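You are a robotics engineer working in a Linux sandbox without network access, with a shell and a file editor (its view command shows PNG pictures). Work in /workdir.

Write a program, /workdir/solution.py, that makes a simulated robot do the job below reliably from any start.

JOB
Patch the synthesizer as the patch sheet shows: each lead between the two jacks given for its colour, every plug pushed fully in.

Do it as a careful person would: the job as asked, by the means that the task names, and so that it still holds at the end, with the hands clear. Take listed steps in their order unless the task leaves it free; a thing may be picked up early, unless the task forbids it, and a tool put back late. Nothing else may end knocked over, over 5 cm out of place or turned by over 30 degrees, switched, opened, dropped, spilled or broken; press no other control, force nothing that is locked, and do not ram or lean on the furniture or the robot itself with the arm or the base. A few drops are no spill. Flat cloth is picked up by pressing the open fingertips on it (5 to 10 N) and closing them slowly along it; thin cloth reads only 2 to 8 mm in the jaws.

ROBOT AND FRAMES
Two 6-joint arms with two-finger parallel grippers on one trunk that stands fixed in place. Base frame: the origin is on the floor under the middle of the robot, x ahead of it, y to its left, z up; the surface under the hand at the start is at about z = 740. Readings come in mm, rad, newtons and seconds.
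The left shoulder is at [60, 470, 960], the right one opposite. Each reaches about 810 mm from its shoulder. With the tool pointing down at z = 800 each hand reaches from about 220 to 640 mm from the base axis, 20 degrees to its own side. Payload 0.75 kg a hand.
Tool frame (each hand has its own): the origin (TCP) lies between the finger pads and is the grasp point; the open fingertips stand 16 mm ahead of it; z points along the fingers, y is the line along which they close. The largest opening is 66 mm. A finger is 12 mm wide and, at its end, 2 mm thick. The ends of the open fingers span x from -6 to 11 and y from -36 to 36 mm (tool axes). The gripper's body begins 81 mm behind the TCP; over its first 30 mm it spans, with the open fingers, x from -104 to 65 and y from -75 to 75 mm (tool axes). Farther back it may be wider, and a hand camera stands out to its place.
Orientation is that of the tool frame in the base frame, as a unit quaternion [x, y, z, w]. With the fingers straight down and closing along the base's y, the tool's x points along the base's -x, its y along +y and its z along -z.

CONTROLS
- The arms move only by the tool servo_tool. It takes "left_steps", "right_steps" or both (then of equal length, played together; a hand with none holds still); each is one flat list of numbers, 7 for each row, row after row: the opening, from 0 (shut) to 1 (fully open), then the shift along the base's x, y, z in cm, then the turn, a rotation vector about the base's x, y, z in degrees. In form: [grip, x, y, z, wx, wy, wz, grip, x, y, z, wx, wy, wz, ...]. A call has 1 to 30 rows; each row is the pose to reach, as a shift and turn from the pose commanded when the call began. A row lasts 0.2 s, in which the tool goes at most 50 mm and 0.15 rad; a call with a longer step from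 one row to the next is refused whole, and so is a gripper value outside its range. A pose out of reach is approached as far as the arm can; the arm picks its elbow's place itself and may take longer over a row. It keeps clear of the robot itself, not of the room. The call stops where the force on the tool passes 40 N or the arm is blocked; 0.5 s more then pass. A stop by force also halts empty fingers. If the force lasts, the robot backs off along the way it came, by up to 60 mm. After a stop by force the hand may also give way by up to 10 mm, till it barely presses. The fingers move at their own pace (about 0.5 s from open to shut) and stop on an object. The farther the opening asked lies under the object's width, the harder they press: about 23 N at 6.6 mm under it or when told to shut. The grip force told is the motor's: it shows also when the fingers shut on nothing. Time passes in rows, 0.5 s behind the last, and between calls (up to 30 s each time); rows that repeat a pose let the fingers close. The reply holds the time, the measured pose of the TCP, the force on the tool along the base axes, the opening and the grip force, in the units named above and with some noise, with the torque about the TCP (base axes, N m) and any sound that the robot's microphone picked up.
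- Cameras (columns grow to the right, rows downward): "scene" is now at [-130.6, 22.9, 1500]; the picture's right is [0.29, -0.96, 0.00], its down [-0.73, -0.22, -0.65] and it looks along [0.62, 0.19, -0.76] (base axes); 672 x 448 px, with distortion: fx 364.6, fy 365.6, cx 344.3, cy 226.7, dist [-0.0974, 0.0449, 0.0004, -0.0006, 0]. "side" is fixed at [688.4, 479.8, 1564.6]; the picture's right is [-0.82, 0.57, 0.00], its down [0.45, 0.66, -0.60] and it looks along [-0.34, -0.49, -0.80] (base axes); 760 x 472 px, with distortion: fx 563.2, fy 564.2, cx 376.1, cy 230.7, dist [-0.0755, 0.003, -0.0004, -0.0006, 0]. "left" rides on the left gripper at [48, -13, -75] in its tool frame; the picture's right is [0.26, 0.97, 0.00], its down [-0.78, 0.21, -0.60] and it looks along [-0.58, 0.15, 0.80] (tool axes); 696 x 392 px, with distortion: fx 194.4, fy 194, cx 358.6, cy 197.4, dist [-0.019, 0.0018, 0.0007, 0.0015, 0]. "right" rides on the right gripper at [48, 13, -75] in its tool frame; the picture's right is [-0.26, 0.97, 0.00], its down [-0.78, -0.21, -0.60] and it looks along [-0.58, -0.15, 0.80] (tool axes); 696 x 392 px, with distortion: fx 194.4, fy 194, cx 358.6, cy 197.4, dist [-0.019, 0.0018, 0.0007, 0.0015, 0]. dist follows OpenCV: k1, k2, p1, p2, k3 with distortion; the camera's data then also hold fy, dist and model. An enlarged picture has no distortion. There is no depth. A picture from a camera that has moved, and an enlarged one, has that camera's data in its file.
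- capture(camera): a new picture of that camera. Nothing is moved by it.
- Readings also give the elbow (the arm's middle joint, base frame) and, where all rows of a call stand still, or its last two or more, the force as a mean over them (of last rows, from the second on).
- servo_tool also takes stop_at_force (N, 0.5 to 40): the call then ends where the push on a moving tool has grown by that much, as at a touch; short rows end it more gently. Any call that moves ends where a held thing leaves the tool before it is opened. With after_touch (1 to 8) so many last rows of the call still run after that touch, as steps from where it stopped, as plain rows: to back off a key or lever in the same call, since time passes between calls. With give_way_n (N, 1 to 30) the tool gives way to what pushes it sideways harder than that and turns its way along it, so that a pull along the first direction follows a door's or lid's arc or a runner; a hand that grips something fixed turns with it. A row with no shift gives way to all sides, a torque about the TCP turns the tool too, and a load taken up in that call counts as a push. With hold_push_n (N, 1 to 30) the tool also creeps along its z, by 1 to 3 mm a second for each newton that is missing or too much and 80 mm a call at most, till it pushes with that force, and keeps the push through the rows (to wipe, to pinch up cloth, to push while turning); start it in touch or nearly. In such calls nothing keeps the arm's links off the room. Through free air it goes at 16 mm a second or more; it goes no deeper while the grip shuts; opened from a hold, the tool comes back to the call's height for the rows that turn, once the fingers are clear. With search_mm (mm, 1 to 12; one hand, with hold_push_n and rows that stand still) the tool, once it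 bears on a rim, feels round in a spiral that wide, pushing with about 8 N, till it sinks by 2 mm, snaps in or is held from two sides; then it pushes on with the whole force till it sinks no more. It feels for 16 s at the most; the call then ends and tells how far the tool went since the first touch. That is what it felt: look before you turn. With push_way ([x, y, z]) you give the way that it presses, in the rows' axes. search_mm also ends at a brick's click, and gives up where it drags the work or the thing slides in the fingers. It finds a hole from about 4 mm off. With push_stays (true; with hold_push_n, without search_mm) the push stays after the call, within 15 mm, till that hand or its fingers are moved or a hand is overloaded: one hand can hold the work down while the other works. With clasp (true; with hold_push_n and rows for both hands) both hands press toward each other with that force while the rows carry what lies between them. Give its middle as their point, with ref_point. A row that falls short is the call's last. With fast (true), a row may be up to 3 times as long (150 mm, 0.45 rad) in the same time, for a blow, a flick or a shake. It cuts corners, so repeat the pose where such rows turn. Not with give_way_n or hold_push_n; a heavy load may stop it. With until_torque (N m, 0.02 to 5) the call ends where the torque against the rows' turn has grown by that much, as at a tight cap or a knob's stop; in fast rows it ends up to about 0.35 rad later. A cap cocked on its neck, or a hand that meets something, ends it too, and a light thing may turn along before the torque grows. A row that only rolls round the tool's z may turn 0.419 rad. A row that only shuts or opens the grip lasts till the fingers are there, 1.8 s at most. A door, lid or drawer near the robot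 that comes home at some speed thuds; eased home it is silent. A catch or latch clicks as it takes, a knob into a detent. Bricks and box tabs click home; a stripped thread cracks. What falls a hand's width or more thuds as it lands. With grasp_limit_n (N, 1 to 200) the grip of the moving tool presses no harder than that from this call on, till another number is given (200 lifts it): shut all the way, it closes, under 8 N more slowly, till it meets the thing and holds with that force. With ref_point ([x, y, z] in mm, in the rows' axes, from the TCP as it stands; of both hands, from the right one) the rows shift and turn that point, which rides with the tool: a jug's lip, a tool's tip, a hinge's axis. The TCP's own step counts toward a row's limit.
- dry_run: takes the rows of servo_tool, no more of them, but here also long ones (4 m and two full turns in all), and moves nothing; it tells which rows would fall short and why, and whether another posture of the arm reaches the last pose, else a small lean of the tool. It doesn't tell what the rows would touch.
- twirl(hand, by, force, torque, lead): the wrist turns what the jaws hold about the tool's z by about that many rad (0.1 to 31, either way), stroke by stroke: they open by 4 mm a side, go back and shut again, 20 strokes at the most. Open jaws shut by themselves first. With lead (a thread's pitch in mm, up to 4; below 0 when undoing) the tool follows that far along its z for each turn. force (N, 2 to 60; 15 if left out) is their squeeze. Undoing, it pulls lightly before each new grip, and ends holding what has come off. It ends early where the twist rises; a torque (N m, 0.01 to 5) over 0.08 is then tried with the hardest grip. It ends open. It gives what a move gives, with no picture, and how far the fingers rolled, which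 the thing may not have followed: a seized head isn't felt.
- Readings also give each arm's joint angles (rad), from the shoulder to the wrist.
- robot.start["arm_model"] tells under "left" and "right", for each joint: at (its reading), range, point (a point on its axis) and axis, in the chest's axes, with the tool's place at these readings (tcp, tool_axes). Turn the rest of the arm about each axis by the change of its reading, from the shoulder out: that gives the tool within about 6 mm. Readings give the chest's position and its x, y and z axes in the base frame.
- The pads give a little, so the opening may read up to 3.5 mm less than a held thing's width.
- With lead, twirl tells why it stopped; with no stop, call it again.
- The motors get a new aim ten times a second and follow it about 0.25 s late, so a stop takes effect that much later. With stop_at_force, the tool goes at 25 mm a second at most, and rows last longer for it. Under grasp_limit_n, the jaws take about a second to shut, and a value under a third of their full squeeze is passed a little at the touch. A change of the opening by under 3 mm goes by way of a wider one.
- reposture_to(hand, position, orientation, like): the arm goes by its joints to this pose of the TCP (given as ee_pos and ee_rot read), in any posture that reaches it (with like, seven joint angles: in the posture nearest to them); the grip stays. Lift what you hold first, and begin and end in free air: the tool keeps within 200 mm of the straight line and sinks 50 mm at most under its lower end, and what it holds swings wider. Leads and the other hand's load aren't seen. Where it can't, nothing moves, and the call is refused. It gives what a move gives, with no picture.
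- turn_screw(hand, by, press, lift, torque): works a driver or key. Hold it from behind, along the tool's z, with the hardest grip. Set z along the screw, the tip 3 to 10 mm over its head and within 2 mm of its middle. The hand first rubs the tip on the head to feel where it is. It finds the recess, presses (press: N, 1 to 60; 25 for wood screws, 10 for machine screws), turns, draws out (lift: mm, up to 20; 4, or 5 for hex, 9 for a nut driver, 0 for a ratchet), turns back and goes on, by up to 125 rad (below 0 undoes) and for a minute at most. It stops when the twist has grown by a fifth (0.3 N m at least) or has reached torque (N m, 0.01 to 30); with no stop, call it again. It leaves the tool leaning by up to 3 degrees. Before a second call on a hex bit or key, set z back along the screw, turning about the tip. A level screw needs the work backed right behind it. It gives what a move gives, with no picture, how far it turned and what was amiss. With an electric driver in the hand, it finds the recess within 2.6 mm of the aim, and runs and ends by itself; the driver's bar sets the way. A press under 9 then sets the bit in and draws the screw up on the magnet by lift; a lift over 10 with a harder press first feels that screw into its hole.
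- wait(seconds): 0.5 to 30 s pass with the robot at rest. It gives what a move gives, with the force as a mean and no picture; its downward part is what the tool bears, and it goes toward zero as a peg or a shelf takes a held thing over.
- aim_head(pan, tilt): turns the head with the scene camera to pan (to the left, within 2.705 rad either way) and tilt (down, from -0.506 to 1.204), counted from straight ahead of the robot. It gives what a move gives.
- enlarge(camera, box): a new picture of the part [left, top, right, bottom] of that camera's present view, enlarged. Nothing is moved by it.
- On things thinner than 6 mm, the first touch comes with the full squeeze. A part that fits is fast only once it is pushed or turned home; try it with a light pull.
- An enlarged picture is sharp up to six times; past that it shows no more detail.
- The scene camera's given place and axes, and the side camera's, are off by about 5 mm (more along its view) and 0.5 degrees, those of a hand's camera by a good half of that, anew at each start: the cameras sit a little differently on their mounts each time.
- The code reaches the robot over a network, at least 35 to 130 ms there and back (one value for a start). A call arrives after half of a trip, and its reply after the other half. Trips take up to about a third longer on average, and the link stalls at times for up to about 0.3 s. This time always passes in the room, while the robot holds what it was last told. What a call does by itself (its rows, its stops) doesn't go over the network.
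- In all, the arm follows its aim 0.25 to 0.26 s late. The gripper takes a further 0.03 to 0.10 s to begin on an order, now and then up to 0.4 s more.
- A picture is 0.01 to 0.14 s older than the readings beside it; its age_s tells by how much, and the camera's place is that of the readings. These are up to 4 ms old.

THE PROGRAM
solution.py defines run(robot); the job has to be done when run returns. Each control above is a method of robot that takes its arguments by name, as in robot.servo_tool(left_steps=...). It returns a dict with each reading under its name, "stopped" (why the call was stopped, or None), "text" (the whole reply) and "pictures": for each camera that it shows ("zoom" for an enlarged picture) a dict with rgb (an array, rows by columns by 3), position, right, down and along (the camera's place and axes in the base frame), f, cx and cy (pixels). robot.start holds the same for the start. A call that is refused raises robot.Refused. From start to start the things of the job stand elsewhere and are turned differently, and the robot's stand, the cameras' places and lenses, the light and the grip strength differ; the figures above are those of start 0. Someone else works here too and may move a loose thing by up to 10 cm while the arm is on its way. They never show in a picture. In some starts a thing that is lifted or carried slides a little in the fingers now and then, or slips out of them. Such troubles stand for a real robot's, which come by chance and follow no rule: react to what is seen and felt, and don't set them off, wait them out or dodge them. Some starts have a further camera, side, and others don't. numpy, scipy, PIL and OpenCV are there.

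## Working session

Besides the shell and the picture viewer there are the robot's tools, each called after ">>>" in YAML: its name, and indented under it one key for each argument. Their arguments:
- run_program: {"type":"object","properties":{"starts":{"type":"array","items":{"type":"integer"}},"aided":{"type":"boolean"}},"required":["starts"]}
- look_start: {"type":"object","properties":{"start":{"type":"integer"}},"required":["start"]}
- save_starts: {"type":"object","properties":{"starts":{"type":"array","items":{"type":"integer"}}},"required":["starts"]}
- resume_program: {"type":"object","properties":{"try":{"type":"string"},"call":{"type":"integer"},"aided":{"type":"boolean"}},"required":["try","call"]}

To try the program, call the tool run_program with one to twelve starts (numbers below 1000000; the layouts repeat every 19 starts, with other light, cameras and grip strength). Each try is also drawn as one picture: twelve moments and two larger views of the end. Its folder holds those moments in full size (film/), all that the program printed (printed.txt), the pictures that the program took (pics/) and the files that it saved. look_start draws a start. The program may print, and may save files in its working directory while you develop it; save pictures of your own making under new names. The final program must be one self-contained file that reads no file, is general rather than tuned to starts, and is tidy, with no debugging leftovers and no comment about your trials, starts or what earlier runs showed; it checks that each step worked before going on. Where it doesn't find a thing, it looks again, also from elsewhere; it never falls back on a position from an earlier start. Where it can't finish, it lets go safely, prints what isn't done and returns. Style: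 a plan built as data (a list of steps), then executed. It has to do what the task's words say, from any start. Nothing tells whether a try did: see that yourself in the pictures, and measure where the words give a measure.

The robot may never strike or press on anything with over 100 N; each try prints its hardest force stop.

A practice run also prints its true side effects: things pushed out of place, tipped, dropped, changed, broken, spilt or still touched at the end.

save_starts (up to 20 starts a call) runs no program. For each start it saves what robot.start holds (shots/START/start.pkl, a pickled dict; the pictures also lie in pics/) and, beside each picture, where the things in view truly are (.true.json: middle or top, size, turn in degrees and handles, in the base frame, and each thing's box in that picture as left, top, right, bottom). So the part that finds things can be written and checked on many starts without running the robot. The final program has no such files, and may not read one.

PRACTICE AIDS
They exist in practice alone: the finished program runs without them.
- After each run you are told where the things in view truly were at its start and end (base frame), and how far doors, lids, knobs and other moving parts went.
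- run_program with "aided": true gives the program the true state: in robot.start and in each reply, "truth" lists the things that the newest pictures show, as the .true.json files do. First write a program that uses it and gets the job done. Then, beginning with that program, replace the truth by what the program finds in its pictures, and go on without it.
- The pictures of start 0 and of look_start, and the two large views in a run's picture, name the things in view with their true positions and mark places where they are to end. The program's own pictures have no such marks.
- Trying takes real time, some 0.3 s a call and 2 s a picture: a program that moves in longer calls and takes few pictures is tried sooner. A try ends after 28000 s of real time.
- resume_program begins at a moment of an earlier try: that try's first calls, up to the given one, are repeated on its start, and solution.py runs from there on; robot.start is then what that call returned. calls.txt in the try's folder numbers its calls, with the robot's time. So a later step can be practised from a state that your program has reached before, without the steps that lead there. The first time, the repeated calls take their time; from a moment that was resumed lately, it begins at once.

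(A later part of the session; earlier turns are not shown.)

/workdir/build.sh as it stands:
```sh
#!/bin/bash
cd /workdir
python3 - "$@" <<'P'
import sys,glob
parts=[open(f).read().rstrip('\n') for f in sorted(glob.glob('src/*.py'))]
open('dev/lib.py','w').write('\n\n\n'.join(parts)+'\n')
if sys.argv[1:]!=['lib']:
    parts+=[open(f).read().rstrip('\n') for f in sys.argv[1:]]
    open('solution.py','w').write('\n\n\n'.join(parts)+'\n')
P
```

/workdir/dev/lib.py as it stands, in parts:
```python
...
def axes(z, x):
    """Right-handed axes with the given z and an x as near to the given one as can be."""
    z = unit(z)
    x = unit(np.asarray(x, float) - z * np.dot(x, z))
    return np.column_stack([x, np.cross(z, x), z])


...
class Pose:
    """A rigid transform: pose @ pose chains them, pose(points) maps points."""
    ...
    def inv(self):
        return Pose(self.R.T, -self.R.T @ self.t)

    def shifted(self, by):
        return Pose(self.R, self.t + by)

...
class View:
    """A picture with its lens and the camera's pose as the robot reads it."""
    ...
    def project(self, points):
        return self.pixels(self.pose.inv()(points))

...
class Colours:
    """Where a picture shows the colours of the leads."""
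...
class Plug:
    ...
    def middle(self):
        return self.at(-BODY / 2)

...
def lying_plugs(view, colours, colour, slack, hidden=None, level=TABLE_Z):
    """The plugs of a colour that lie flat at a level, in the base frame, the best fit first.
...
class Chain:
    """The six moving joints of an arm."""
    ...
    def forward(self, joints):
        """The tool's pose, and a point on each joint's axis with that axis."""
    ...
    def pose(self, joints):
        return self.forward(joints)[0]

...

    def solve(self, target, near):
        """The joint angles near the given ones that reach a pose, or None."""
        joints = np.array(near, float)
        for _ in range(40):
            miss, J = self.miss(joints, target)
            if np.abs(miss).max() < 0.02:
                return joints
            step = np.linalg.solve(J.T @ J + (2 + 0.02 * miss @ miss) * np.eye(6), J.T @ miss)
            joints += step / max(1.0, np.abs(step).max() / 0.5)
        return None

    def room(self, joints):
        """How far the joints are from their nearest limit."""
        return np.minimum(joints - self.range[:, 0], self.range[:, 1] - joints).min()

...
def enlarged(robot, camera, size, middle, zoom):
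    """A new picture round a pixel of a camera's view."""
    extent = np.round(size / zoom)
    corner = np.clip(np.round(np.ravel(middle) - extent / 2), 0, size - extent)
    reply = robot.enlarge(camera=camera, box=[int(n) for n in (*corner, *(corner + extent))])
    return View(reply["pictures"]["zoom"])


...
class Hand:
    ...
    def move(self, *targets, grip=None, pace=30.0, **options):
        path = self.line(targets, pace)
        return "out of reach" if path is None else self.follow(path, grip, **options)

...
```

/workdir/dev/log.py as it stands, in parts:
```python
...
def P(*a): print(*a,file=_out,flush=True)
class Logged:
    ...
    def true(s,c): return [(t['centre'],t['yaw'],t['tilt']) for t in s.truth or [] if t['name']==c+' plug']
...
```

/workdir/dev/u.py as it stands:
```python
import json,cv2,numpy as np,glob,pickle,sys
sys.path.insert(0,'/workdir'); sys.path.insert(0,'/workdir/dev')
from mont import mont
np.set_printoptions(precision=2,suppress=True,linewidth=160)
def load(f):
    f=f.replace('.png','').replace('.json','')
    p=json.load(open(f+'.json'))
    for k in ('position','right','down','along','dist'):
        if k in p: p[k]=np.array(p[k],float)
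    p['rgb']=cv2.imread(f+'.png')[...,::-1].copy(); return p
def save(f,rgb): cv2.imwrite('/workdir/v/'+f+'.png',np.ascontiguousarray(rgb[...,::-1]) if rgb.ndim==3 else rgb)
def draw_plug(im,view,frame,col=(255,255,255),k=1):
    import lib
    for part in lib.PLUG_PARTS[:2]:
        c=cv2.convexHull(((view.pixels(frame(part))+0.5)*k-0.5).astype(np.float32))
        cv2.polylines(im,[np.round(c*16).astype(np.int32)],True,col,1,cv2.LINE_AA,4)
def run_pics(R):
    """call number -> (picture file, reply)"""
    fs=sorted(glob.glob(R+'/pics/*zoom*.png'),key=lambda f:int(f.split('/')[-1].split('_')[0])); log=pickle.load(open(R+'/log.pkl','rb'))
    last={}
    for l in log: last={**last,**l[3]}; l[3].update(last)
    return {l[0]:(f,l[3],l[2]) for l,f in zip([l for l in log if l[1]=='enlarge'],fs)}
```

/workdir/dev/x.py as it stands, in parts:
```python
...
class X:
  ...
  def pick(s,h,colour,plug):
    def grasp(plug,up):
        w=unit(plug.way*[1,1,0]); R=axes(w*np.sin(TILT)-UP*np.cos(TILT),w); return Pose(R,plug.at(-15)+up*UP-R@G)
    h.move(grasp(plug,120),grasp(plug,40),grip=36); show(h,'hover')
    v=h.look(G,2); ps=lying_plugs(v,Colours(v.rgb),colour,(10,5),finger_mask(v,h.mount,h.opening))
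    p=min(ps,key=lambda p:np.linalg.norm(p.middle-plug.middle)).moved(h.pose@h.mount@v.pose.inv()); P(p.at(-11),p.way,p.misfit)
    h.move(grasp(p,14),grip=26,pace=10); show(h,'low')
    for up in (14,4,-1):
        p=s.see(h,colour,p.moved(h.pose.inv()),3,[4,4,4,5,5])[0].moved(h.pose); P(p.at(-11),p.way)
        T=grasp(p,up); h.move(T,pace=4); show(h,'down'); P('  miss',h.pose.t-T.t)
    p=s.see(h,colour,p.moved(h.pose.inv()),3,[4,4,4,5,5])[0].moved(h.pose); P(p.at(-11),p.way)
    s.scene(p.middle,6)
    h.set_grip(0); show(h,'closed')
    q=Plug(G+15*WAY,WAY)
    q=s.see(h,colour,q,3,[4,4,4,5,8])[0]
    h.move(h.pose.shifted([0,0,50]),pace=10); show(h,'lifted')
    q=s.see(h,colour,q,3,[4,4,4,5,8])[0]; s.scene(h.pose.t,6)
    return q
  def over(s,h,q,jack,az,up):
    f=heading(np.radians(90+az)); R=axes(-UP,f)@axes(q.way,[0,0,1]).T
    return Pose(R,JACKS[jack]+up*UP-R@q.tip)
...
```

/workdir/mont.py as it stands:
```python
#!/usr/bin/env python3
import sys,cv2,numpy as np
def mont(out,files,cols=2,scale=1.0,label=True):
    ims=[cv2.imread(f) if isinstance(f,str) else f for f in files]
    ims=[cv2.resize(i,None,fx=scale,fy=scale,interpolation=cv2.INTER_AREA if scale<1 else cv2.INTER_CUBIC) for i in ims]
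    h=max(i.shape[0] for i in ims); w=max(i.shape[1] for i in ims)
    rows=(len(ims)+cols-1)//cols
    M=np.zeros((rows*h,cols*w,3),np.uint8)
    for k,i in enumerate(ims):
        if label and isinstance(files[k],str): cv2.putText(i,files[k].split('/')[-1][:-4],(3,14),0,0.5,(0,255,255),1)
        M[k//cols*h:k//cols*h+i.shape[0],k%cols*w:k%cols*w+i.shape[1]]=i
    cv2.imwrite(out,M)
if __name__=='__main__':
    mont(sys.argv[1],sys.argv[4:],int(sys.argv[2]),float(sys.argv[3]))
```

View /workdir/v/a.png

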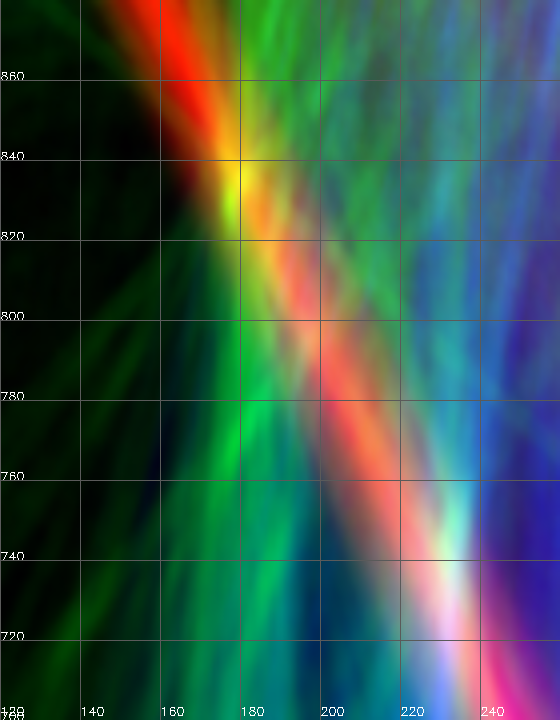

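```bash
cd /workdir; python3 - <<'E'
s=open('src/45_arm.py').read()
a=s.index('    def solve'); b=s.index('    def room')
s=s[:a]+'''    def arm_angles(self, wrist):
        """The bearing of the wrist from the shoulder, the upper arm's dip and the elbow's bend; None out of reach."""
        reach = wrist - self.points[1]
        span = np.linalg.norm(reach)
        upper, fore = np.linalg.norm(self.points[[1, 4]] - self.points[2], axis=1)
        if not 100 < span < upper + fore - 3:
            return None
        rise = np.arccos((upper ** 2 + span ** 2 - fore ** 2) / (2 * upper * span))
        bend = np.arccos((span ** 2 - upper ** 2 - fore ** 2) / (2 * upper * fore))
        return np.array([np.arctan2(reach[1], reach[0]) * self.axes[0, 2], -np.arcsin(reach[2] / span) - rise, bend])

    def solve(self, target, near=None):
        """The joint angles that reach a pose, the rolls continuing those of near; None out of reach."""
        angles = self.arm_angles((target @ self.tool.inv())(self.points[4]))
        if angles is None:
            return None
        joints = np.r_[self.rest[:3] + angles - self.arm_angles(self.points[4]), 0, 0, 0]
        straight, _, turned = self.forward(joints)
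        frame = axes(turned[3], turned[4])
        M = frame.T @ target.R @ straight.R.T @ frame
        joints[3:] = (np.arctan2(M[0, 2], -M[1, 2]), np.arccos(np.clip(M[2, 2], -1, 1)),
                      np.arctan2(M[2, 0], M[2, 1]) * np.sign(turned[5] @ turned[3]))
        if near is not None:
            joints -= 2 * np.pi * np.round((joints - near) / (2 * np.pi))
        miss, J = self.miss(joints, target)
        return joints + np.linalg.solve(J.T @ J + 4 * np.eye(6), J.T @ miss)

'''+s[b:]
open('src/45_arm.py','w').write(s)
E
./build.sh lib; cat > dev/t9.py <<'E'
from u import *
from lib import *
import time
st=pickle.load(open('shots/0/start.pkl','rb')); rng=np.random.default_rng(0)
for n in ('left','right'):
    ch=Chain(st,n); print(ch.points,ch.axes,ch.range.T); e=[]; t=time.time()
    for i in range(200):
        q=rng.uniform([0,-.4,.6,-3,.2,-3],[1.4,1,2.3,3,2,3]); r=ch.solve(ch.pose(q)); e.append(np.r_[np.abs(r-q),np.abs(ch.miss(r,ch.pose(q))[0]).max()])
    print(np.max(e,0)*1000,(time.time()-t)/200)
E
python3 dev/t9.py
cat > dev/e7.py <<'E'
def run(robot):
    robot=Logged(robot)
    try:
        s=X(robot); h=s.H['left']; colour='blue'; jack='LFO OUT'; az=-10
        side=View(robot.start['pictures']['side'])
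        def shot(p=None): enlarged(robot,'side',side.size,side.project([400,170,860]),1.5); P(robot.n,robot.true(colour))
        ps=[p for p in lying_plugs(s.wide,Colours(s.wide.rgb),colour,(.3,1)) if p.misfit<1]
        q=s.pick(h,colour,max(ps,key=lambda p:p.middle[0]))
        s.link=s.panel
        T=s.link@s.over(h,q,jack,az,25)
        h.move(h.pose.shifted([0,-60,200]),pace=20); shot()
        h.move(Pose(T.R,[360,130,1040]),pace=20); shot(); robot.wait(seconds=2); shot()
        for p in ([360,130,960],[370,130,910],[400,135,880],T.t): h.move(Pose(T.R,p),pace=10); shot()
        h.move(Pose(T.R,[330,130,900]),pace=10); shot(); h.move(Pose(T.R,[330,130,830]),pace=10); shot();  h.move(Pose(T.R,[380,130,860]),T,pace=10); shot()
    finally: robot.save()
E
sed -i 's/for up in (14,4,-1):/for up in (5,1):/' dev/x.py; ./build.sh dev/log.py dev/x.py dev/e7.py
```

```text
[[  59.9  470.   912. ]
 [  59.9  470.   960. ]
 [ 139.7  370.6 1238. ]
 [ 264.9  214.6 1236.1]
 [ 327.5  136.7 1235.2]
 [ 326.9  137.6 1130.4]] [[ 0.    0.   -1.  ]
 [ 0.78  0.63  0.  ]
 [ 0.78  0.63  0.  ]
 [-0.63  0.78  0.01]
 [ 0.78  0.63  0.  ]
 [ 0.01 -0.01  1.  ]] [[-3.05 -1.82  0.03 -3.05 -1.83 -3.05]
 [ 3.05  1.22  3.11  3.05  2.2   3.05]]
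[0.01 0.   0.   0.04 0.   0.04 0.24] 0.0005889284610748291
[[  59.9 -470.   911.9]
 [  59.9 -470.   960. ]
 [ 133.  -380.3 1243.1]
 [ 259.3 -225.3 1242.7]
 [ 322.5 -147.7 1242.5]
 [ 321.5 -148.5 1137.8]] [[ 0.    0.    1.  ]
 [-0.78  0.63  0.  ]
 [-0.78  0.63  0.  ]
 [ 0.63  0.78 -0.  ]
 [-0.78  0.63  0.  ]
 [-0.01 -0.01 -1.  ]] [[-3.05 -1.82  0.03 -3.05 -1.83 -3.05]
 [ 3.05  1.22  3.11  3.05  2.2   3.05]]
[0.09 0.01 0.01 0.05 0.01 0.04 0.64] 0.0005621731281280518
```

>>> run_program:
  starts: [0]
  aided: true

```text
start 0: the program ran to its end; ended at 47 s after 40 calls; force stops 0; side effects: sy blue b is still touched; picture: runs/016_start0/film.png
truly, at the start (base frame, mm): red patch lead middle [397.0, 198.0, 742.0]; red plug middle [401.0, 282.0, 745.0], turned -1.0 degrees; red plug middle [445.0, 281.0, 745.0], turned -1.0 degrees; blue patch lead middle [336.0, 240.0, 742.0]; blue plug middle [303.0, 328.0, 745.0], turned 7.0 degrees; blue plug middle [347.0, 333.0, 745.0], turned 7.0 degrees; yellow patch lead middle [279.0, 49.0, 742.0]; yellow plug middle [309.0, -40.0, 745.0], turned -175.0 degrees; yellow plug middle [265.0, -44.0, 745.0], turned -175.0 degrees; green patch lead middle [546.0, -183.0, 742.0]; green plug middle [482.0, -253.0, 745.0], turned 124.0 degrees; green plug middle [458.0, -216.0, 745.0], turned 124.0 degrees; purple patch lead middle [361.0, -114.0, 742.0]; purple plug middle [369.0, -208.0, 745.0], turned 172.0 degrees; purple plug middle [326.0, -201.0, 745.0], turned 172.0 degrees; lfo knob middle [542.0, 141.0, 799.0], turned to 135.0 degrees (shut 0.0, open 270.0)
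truly, at the end (base frame, mm): red patch lead middle [397.0, 198.0, 742.0]; red plug middle [401.0, 282.0, 746.0], turned -1.0 degrees; red plug middle [445.0, 281.0, 746.0], turned -1.0 degrees; blue patch lead middle [466.0, 72.0, 830.0]; blue plug middle [406.0, 129.0, 752.0], turned 59.0 degrees; blue plug middle [457.0, 123.0, 846.0], turned 84.0 degrees; yellow patch lead middle [279.0, 49.0, 742.0]; yellow plug middle [309.0, -40.0, 745.0], turned -175.0 degrees; yellow plug middle [265.0, -44.0, 745.0], turned -175.0 degrees; green patch lead middle [546.0, -183.0, 742.0]; green plug middle [482.0, -253.0, 745.0], turned 124.0 degrees; green plug middle [458.0, -216.0, 745.0], turned 124.0 degrees; purple patch lead middle [361.0, -114.0, 742.0]; purple plug middle [369.0, -208.0, 745.0], turned 172.0 degrees; purple plug middle [326.0, -201.0, 745.0], turned 172.0 degrees; lfo knob middle [542.0, 141.0, 799.0], turned to 135.0 degrees (shut 0.0, open 270.0)
truly, parts that move: lfo knob turns from 0 (shut) to 270 (open) degrees: 135 at the start, 135 to 135 on the way, 135 at the end
```

```bash
cd /workdir; d=$(ls -d runs/* | tail -1); cut -c1-200 $d/out.txt; python3 mont.py v/a.png 3 0.7 $(ls $d/c*.jpg | tail -10)
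```

```text
7 hover t 10.5 [341.31 315.7  792.28] F [-0.1 -0.5  1.1] g 36.1 0.0
[341.27 330.57 740.44] [-0.13  0.99  0.02] 0.2031134647432431
9 low t 12.2 [342.27 320.25 761.71] F [-1.5  2.   1.9] g 26.0 0.0
10  plug in tool [-6.53  1.01  9.11] phi 52.2 y 0.5 misfit 0.08 [23.77 -0.31] [([303.0, 328.0, 745.0], 7.0, 90), ([347.0, 333.0, 745.0], 7.0, 90)]
[341.7  331.77 741.19] [-0.13  0.99 -0.04]
11 down t 13.6 [342.54 320.48 755.27] F [-2.1  1.   0.8] g 26.0 0.1
  miss [-0.61  0.15 -0.26]
12  plug in tool [-2.74  0.59  4.07] phi 52.3 y 0.2 misfit 0.09 [23.8 -0.3] [([303.0, 328.0, 745.0], 7.0, 90), ([347.0, 333.0, 745.0], 7.0, 90)]
[341.62 332.14 741.07] [-0.12  0.99 -0.04]
13 down t 14.7 [344.11 319.32 752.63] F [ 1.1 -0.5  0.2] g 26.0 0.1
  miss [ 1.06 -1.37  1.24]
14  plug in tool [-0.12 -0.54  2.64] phi 52.9 y -0.1 misfit 0.09 [23.67 -0.22] [([303.0, 328.0, 745.0], 7.0, 90), ([347.0, 333.0, 745.0], 7.0, 90)]
[341.97 332.04 741.03] [-0.13  0.99 -0.04]
16 closed t 16.4 [343.81 319.77 752.2 ] F [-0.9 -0.6  2.2] g 9.5 23.0
17  plug in tool [0.13 0.17 1.81] phi 52.1 y 0.4 misfit 0.12 [22.87 -0.27] [([303.0, 328.0, 745.0], 7.0, 90), ([348.0, 334.0, 745.0], 6.0, 90)]
18 lifted t 18.6 [344.48 320.1  801.58] F [ 2.5 -2.3 -2.3] g 9.5 22.8
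19  plug in tool [-0.    0.2   2.05] phi 53.9 y 0.2 misfit 0.1 [22.04 -0.48] [([301.0, 328.0, 746.0], 7.0, 90), ([348.0, 334.0, 795.0], 6.0, 90)]
22 [([316.0, 223.0, 762.0], 119.0, 31), ([345.0, 275.0, 995.0], 7.0, 90)]
24 [([401.0, 117.0, 811.0], -166.0, 8), ([374.0, 130.0, 1030.0], 85.0, 1)]
26 [([405.0, 106.0, 807.0], -164.0, 4), ([374.0, 130.0, 1029.0], 85.0, 1)]
28 [([412.0, 99.0, 764.0], -166.0, 18), ([376.0, 125.0, 950.0], 85.0, 1)]
30 [([418.0, 98.0, 761.0], 177.0, 36), ([385.0, 126.0, 902.0], 84.0, 1)]
32 [([417.0, 99.0, 761.0], 142.0, 34), ([414.0, 129.0, 873.0], 84.0, 1)]
34 [([420.0, 108.0, 762.0], 93.0, 33), ([458.0, 123.0, 845.0], 84.0, 1)]
36 [([411.0, 101.0, 759.0], 146.0, 42), ([346.0, 125.0, 893.0], 84.0, 1)]
38 [([400.0, 112.0, 749.0], 89.0, 73), ([344.0, 123.0, 820.0], 84.0, 1)]
40 [([406.0, 129.0, 752.0], 59.0, 63), ([457.0, 123.0, 846.0], 84.0, 1)]
```

View /workdir/v/a.png

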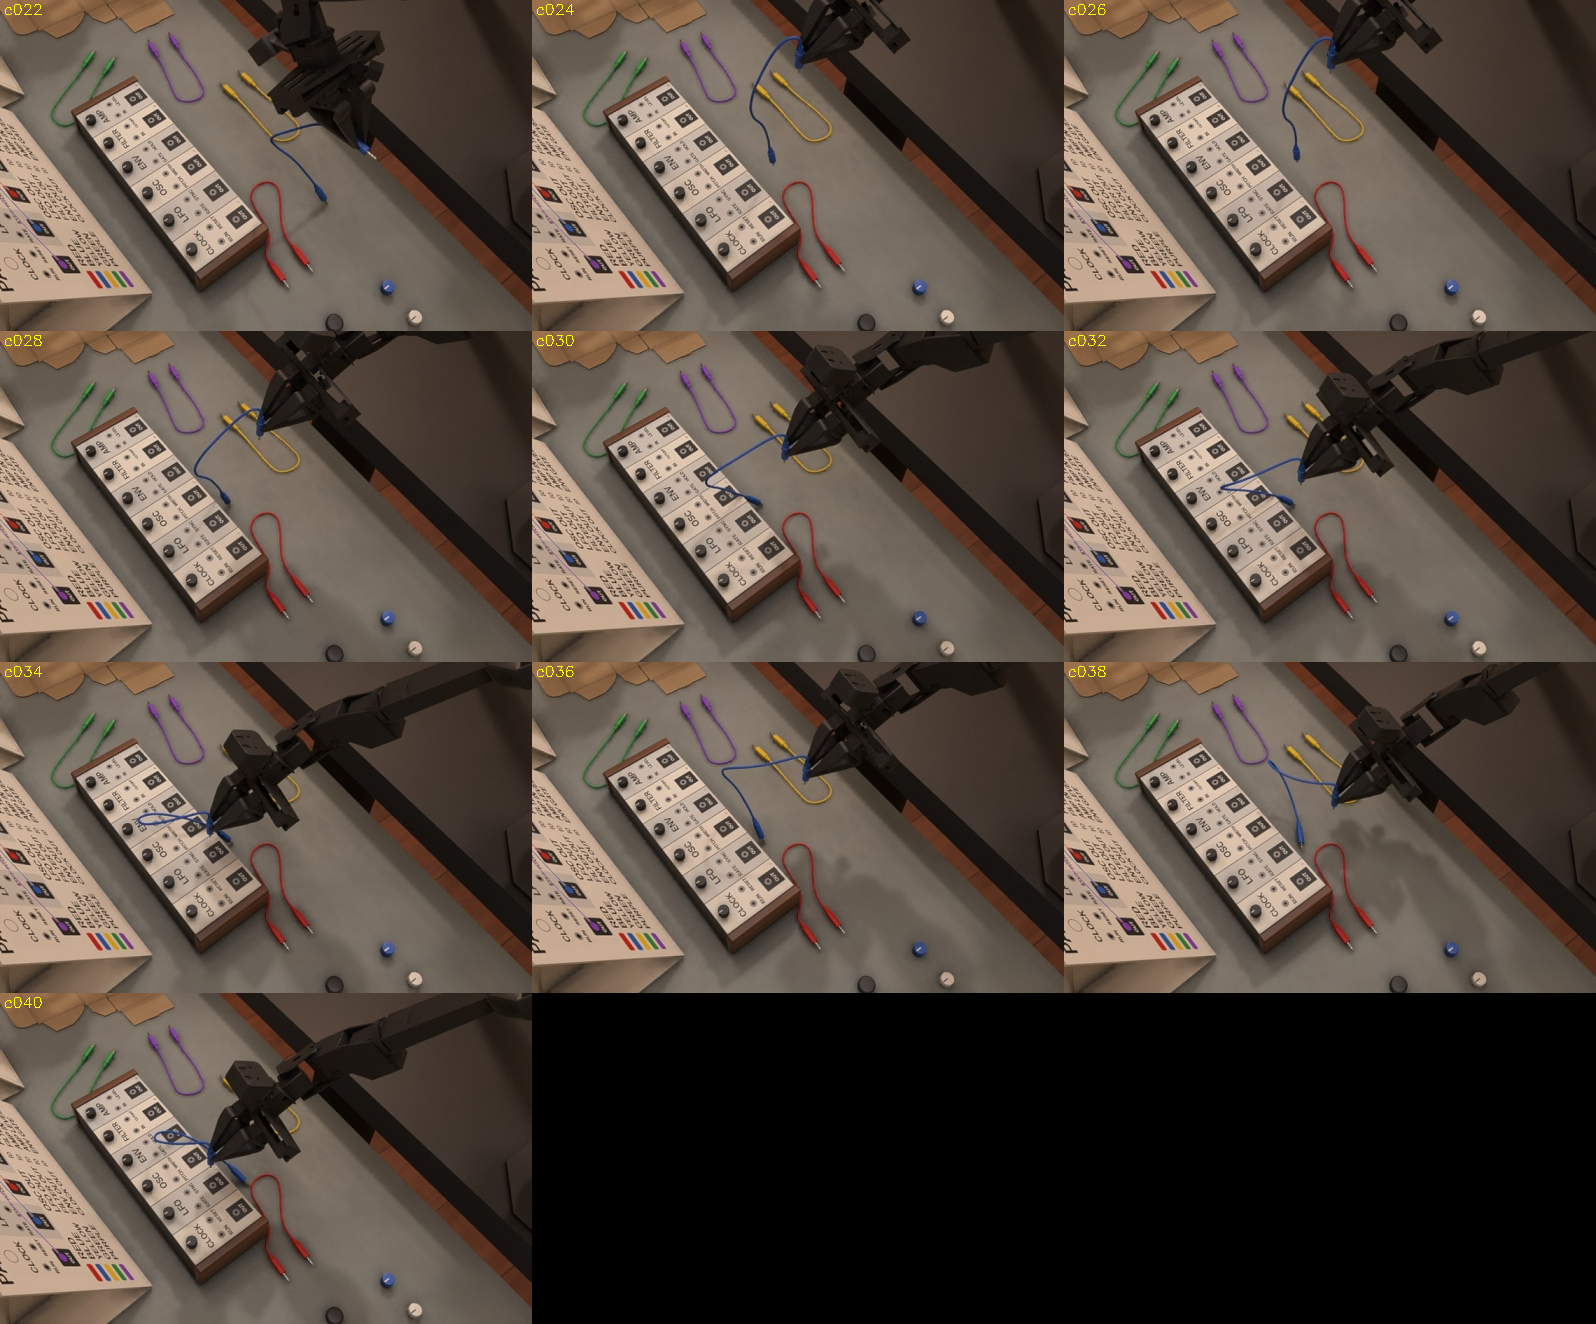

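```bash
cd /workdir && ls -la . src dev && cat build.sh && cat src/00_head.py src/10_geometry.py src/20_colour.py
```

```text
.:
total 84
drwxr-xr-x  9 agent agent  4096 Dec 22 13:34 .
drwxr-xr-x 22 root  root   4096 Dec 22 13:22 ..
-rwxr-xr-x  1 agent agent   344 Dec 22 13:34 build.sh
drwxr-xr-x  2 agent agent  4096 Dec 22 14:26 dev
-rwxr-xr-x  1 agent agent   771 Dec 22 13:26 mont.py
drwxr-xr-x  2 agent agent  4096 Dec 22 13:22 pics
drwxr-xr-x 20 agent agent  4096 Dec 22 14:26 runs
drwxr-xr-x 42 agent agent  4096 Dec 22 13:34 shots
-rw-r--r--  1 agent agent 40496 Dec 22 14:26 solution.py
drwxr-xr-x  2 agent agent  4096 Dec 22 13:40 src
drwxr-xr-x  3 agent agent  4096 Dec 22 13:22 start0
drwxr-xr-x  2 agent agent  4096 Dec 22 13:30 v

dev:
total 148
drwxr-xr-x 2 agent agent  4096 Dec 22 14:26 .
drwxr-xr-x 9 agent agent  4096 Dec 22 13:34 ..
-rw-r--r-- 1 agent agent  3109 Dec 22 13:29 base0.py
-rw-r--r-- 1 agent agent  1431 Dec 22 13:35 col.py
-rw-r--r-- 1 agent agent   713 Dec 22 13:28 e1.py
-rw-r--r-- 1 agent agent  1011 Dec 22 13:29 e2.py
-rw-r--r-- 1 agent agent  4409 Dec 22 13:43 e3.py
-rw-r--r-- 1 agent agent   951 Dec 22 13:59 e4.py
-rw-r--r-- 1 agent agent  1147 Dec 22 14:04 e5.py
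-rw-r--r-- 1 agent agent  2120 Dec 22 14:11 e6.py
-rw-r--r-- 1 agent agent   943 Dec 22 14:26 e7.py
-rw-r--r-- 1 agent agent  2826 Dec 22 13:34 fm.py
-rw-r--r-- 1 agent agent 34325 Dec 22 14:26 lib.py
-rw-r--r-- 1 agent agent  1281 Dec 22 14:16 log.py
-rw-r--r-- 1 agent agent  1198 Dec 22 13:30 m1.py
-rw-r--r-- 1 agent agent   718 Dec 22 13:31 m2.py
-rw-r--r-- 1 agent agent  1224 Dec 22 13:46 plot.py
-rw-r--r-- 1 agent agent  1028 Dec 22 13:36 t1.py
-rw-r--r-- 1 agent agent  1284 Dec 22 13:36 t2.py
-rw-r--r-- 1 agent agent  1585 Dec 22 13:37 t3.py
-rw-r--r-- 1 agent agent  1990 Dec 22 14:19 t4.py
-rw-r--r-- 1 agent agent   496 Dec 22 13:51 t5.py
-rw-r--r-- 1 agent agent  1490 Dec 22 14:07 t6.py
-rw-r--r-- 1 agent agent   516 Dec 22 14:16 t7.py
-rw-r--r-- 1 agent agent  1027 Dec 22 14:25 t8.py
-rw-r--r-- 1 agent agent   454 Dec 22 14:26 t9.py
-rw-r--r-- 1 agent agent  1192 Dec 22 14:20 u.py
-rw-r--r-- 1 agent agent  3941 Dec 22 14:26 x.py

src:
total 56
drwxr-xr-x 2 agent agent 4096 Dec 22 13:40 .
drwxr-xr-x 9 agent agent 4096 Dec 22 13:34 ..
-rw-r--r-- 1 agent agent 1636 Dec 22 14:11 00_head.py
-rw-r--r-- 1 agent agent 5472 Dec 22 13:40 10_geometry.py
-rw-r--r-- 1 agent agent 2434 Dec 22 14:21 20_colour.py
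-rw-r--r-- 1 agent agent 2565 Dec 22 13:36 25_fingers.py
-rw-r--r-- 1 agent agent 5708 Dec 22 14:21 30_plug.py
-rw-r--r-- 1 agent agent 6668 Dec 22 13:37 40_panel.py
-rw-r--r-- 1 agent agent 3927 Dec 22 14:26 45_arm.py
-rw-r--r-- 1 agent agent 5901 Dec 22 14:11 50_hand.py
#!/bin/bash
cd /workdir
python3 - "$@" <<'P'
import sys,glob
parts=[open(f).read().rstrip('\n') for f in sorted(glob.glob('src/*.py'))]
open('dev/lib.py','w').write('\n\n\n'.join(parts)+'\n')
if sys.argv[1:]!=['lib']:
    parts+=[open(f).read().rstrip('\n') for f in sys.argv[1:]]
    open('solution.py','w').write('\n\n\n'.join(parts)+'\n')
P
"""Patches the synthesizer as its patch sheet shows. Lengths are in mm."""

import cv2
import numpy as np
from scipy import ndimage
from scipy.spatial import cKDTree
from scipy.spatial.transform import Rotation

PIXEL_MIDDLE = 0.5
TABLE_Z = 740.0
HUES = {"red": 2, "yellow": 48, "green": 133, "blue": 222, "purple": 271}

# A plug, along its axis from the shoulder that meets the panel.
PIN, BODY, TAIL = 14.0, 26.0, 10.0
BODY_RADIUS, TAIL_RADII, CABLE_RADIUS = 5.5, (4.5, 2.8), 1.9
PLUG_HALF = 5.1

# The panel, seen from the front: x to the right, y to the back, from its middle.
PANEL_HEIGHT = 52.0
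PANEL_HALF = np.array([168.0, 60.0])
MODULES = [("CLOCK", "RUN", "RESET"), ("LFO", "RATE", "SYNC"), ("OSC", "PITCH", "WIDTH"),
           ("ENV", "GATE", "HOLD"), ("FILTER", "IN", "CUTOFF"), ("AMP", "IN", "LEVEL")]
MODULE_X = 56.0 * (np.arange(6) - 2.5)
JACKS = {f"{module} {name}": np.array([x + dx, y, 0.0])
         for (module, first, second), x in zip(MODULES, MODULE_X)
         for name, dx, y in ((first, -14, 4), (second, 14, 4), ("OUT", 0, -34))}
KNOB_Y = 46.0

# Outline edges of one finger in the tool's axes, y counted from its gripping face.
FINGER_EDGES = np.array([[[7.4, 2.45, 16], [15.0, 17.5, -20]],
                         [[-21.1, 5.5, -40], [-1.95, 0.4, 16]],
                         [[-1.95, 0.4, 16], [7.4, 0.4, 16]]])
FULL_OPENING = 66.0

# The arm's joints: sag and growth of the friction band (rad for each N m of load), and the band itself (rad).
SAG = np.array([0, 2.9, 2.0, 9.0, 4.0, 0]) / 1000
BAND = np.array([2.4, 8.0, 6.0, 2.0, 2.5, 2.0]) / 1000
BAND_GROWTH = np.array([0, 1.6, 0, 0, 0, 0]) / 1000
# ---------------------------------------------------------------- geometry

UP = np.array([0.0, 0.0, 1.0])


def unit(v):
    v = np.asarray(v, float)
    return v / np.maximum(np.linalg.norm(v, axis=-1, keepdims=True), 1e-12)


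def heading(angle):
    return np.array([np.cos(angle), np.sin(angle), 0.0])


def rotation(rotvec):
    return cv2.Rodrigues(np.asarray(rotvec, float))[0]


def rotvec(matrix):
    return cv2.Rodrigues(matrix)[0].ravel()


def axes(z, x):
    """Right-handed axes with the given z and an x as near to the given one as can be."""
    z = unit(z)
    x = unit(np.asarray(x, float) - z * np.dot(x, z))
    return np.column_stack([x, np.cross(z, x), z])


def angle_between(a, b):
    return np.degrees(np.arccos(np.clip(unit(a) @ unit(b), -1, 1)))


class Pose:
    """A rigid transform: pose @ pose chains them, pose(points) maps points."""

    def __init__(self, R=None, t=(0, 0, 0)):
        self.R = np.eye(3) if R is None else np.asarray(R, float)
        self.t = np.asarray(t, float)

    def __matmul__(self, other):
        return Pose(self.R @ other.R, self.R @ other.t + self.t)

    def __call__(self, points):
        return np.asarray(points, float) @ self.R.T + self.t

    def inv(self):
        return Pose(self.R.T, -self.R.T @ self.t)

    def shifted(self, by):
        return Pose(self.R, self.t + by)

    def nudged(self, step):
        """Shifted (mm) and turned (degrees) in its own axes."""
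        return self @ Pose(rotation(np.radians(step[3:6])), step[:3])

    def toward(self, other, share):
        turn = rotation(share * rotvec(other.R @ self.R.T))
        return Pose(turn @ self.R, self.t + share * (other.t - self.t))


class View:
    """A picture with its lens and the camera's pose as the robot reads it."""

    def __init__(self, picture):
        self.rgb = np.ascontiguousarray(picture["rgb"][..., :3], np.uint8)
        self.size = np.array(self.rgb.shape[1::-1])
        self.focal = np.array([picture["f"], picture.get("fy", picture["f"])], float)
        self.centre = np.array([picture["cx"], picture["cy"]], float) - PIXEL_MIDDLE
        self.dist = np.array(picture.get("dist", np.zeros(5)), float)
        self.pose = Pose(axes(picture["along"], picture["right"]), picture["position"])
        self.grey = cv2.cvtColor(self.rgb, cv2.COLOR_RGB2GRAY).astype(np.float32)

    def pixels(self, points):
        """Pixels of points given in the camera's axes."""
        points = np.asarray(points, float)
        depth = np.maximum(points[..., 2], 1e-3)
        x, y = points[..., 0] / depth, points[..., 1] / depth
        if self.dist.any():
            k1, k2, p1, p2 = self.dist[:4]
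            r2 = np.minimum(x * x + y * y, 9.0)
            gain = 1 + k1 * r2 + k2 * r2 * r2
            x, y = (x * gain + 2 * p1 * x * y + p2 * (r2 + 2 * x * x),
                    y * gain + p1 * (r2 + 2 * y * y) + 2 * p2 * x * y)
        return np.stack([x, y], -1) * self.focal + self.centre

    def project(self, points):
        return self.pixels(self.pose.inv()(points))

    def rays(self, pixels):
        """Directions of pixels in the camera's axes, with a depth of one."""
        xy = (np.reshape(pixels, (-1, 2)) - self.centre) / self.focal
        if self.dist.any():
            xy = cv2.undistortPoints(xy[:, None], np.eye(3), self.dist)[:, 0]
        return np.column_stack([xy, np.ones(len(xy))])

    def on_level(self, pixels, z):
        rays = self.rays(pixels) @ self.pose.R.T
        return self.pose.t + rays * ((z - self.pose.t[2]) / rays[:, 2])[:, None]

    def inside(self, pixels, margin=0):
        return ((pixels >= margin) & (pixels <= self.size - 1 - margin)).all(-1)


def sample(image, pixels):
    """Image values at fractional pixels (an array of n x 2 or rows x columns x 2)."""
    grid = np.clip(pixels, -1e4, 1e4).astype(np.float32)
    flat = grid.ndim == 2
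    values = cv2.remap(image, grid[None] if flat else grid, None, cv2.INTER_LINEAR,
                       borderMode=cv2.BORDER_REPLICATE)
    return values[0] if flat else values


def peak_offset(before, at, after):
    return 0.5 * (before - after) / np.minimum(before - 2 * at + after, -1e-9)


def find_edges(image, pixels, normals, reach):
    """Along each normal, where the image falls most steeply: (offsets, steepness)."""
    steps = np.arange(-reach - 1.5, reach + 1.6, 0.5)
    profile = sample(image, pixels[:, None] + normals[:, None] * steps[:, None])
    fall = -ndimage.gaussian_filter1d(profile, 1.6, axis=1, order=1, mode="nearest") * 2
    favour = np.exp(-0.5 * (steps / (1.2 * reach)) ** 2)
    best = np.clip((fall * favour).argmax(1), 1, len(steps) - 2)
    row = np.arange(len(pixels))
    fine = peak_offset(fall[row, best - 1], fall[row, best], fall[row, best + 1])
    return steps[best] + 0.5 * np.clip(fine, -1, 1), fall[row, best]


def robust_fit(misses, start, spread, noise, rounds=5):
    """Parameters that make misses(parameters) small, outliers aside; each is held near 0 by its spread."""
    x = np.array(start, float)
    prior = np.diag(1 / np.square(np.asarray(spread, float)))
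    for _ in range(rounds):
        r = misses(x)
        J = np.column_stack([(misses(x + step) - r) / 0.01 for step in 0.01 * np.eye(len(x))])
        weight = 1 / (1 + (r / (2 * noise)) ** 2) ** 1.5 / noise ** 2
        normal = J.T @ (J * weight[:, None]) + prior
        x = x - np.linalg.solve(normal, J.T @ (weight * r) + prior @ x)
    return x, np.linalg.inv(normal)
# ---------------------------------------------------------------- colours

def white_balanced(rgb):
    """The picture with the cast of its commonest near-grey taken out."""
    pixels = rgb[::4, ::4].reshape(-1, 3).astype(np.float32) + 1
    pixels = pixels[(pixels.max(1) < 250) & (pixels.mean(1) > 55)]
    casts = np.log(pixels[:, [0, 2]] / pixels[:, [1]])
    cast = np.array([0.05, -0.08])
    likely = np.exp(-((casts - cast) ** 2).sum(1) / 0.045)
    for width in (0.15, 0.1, 0.07, 0.05):
        weight = likely * np.exp(-((casts - cast) ** 2).sum(1) / (2 * width ** 2))
        cast = (weight @ casts + 1e-6 * cast) / (weight.sum() + 1e-6)
    return (rgb / np.exp([cast[0], 0, cast[1]])).astype(np.float32)


class Colours:
    """Where a picture shows the colours of the leads."""

    def __init__(self, rgb):
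        self.rgb = white_balanced(rgb)
        self.hue, saturation, value = cv2.split(cv2.cvtColor(cv2.GaussianBlur(self.rgb, (0, 0), 0.6), cv2.COLOR_RGB2HSV))
        self.saturation = saturation * value / (value + 5)

    def likeness(self, colour):
        """From 0 to 1, whatever the shade. Red and yellow must be purer, to tell them from wood and card."""
        width, least = (14, 0.45) if colour in ("red", "yellow") else (26, 0.3)
        gap = (self.hue - HUES[colour] + 180) % 360 - 180
        return np.clip(0.5 + (self.saturation * np.exp(-(gap / width) ** 4) - least) / 0.36, 0, 1)

    def mask(self, colour):
        return self.likeness(colour) > 0.5

    def any_lead(self):
        return np.any([self.mask(colour) for colour in HUES], axis=0)

    def cover(self, colour):
        """The share of each pixel that has this colour: along an edge, the mix of what lies on either side."""
        likeness = self.likeness(colour)
        mask = (likeness > 0.5).astype(np.float32)
        disc = cv2.getStructuringElement(cv2.MORPH_ELLIPSE, (5, 5))
        inner, outer = cv2.erode(mask, disc), cv2.erode(1 - mask, disc)
        front, back = (cv2.GaussianBlur(self.rgb * weight[..., None], (0, 0), 1.6)
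                       / (cv2.GaussianBlur(weight, (0, 0), 1.6)[..., None] + 1e-9)
                       for weight in (inner + 1e-3 * mask, outer + 1e-3 * (1 - mask)))
        share = (((self.rgb - back) * (front - back)).sum(-1) + 60 * likeness) / (((front - back) ** 2).sum(-1) + 60)
        return cv2.GaussianBlur(np.clip(share, inner, 1 - outer).astype(np.float32), (0, 0), 0.5)
```

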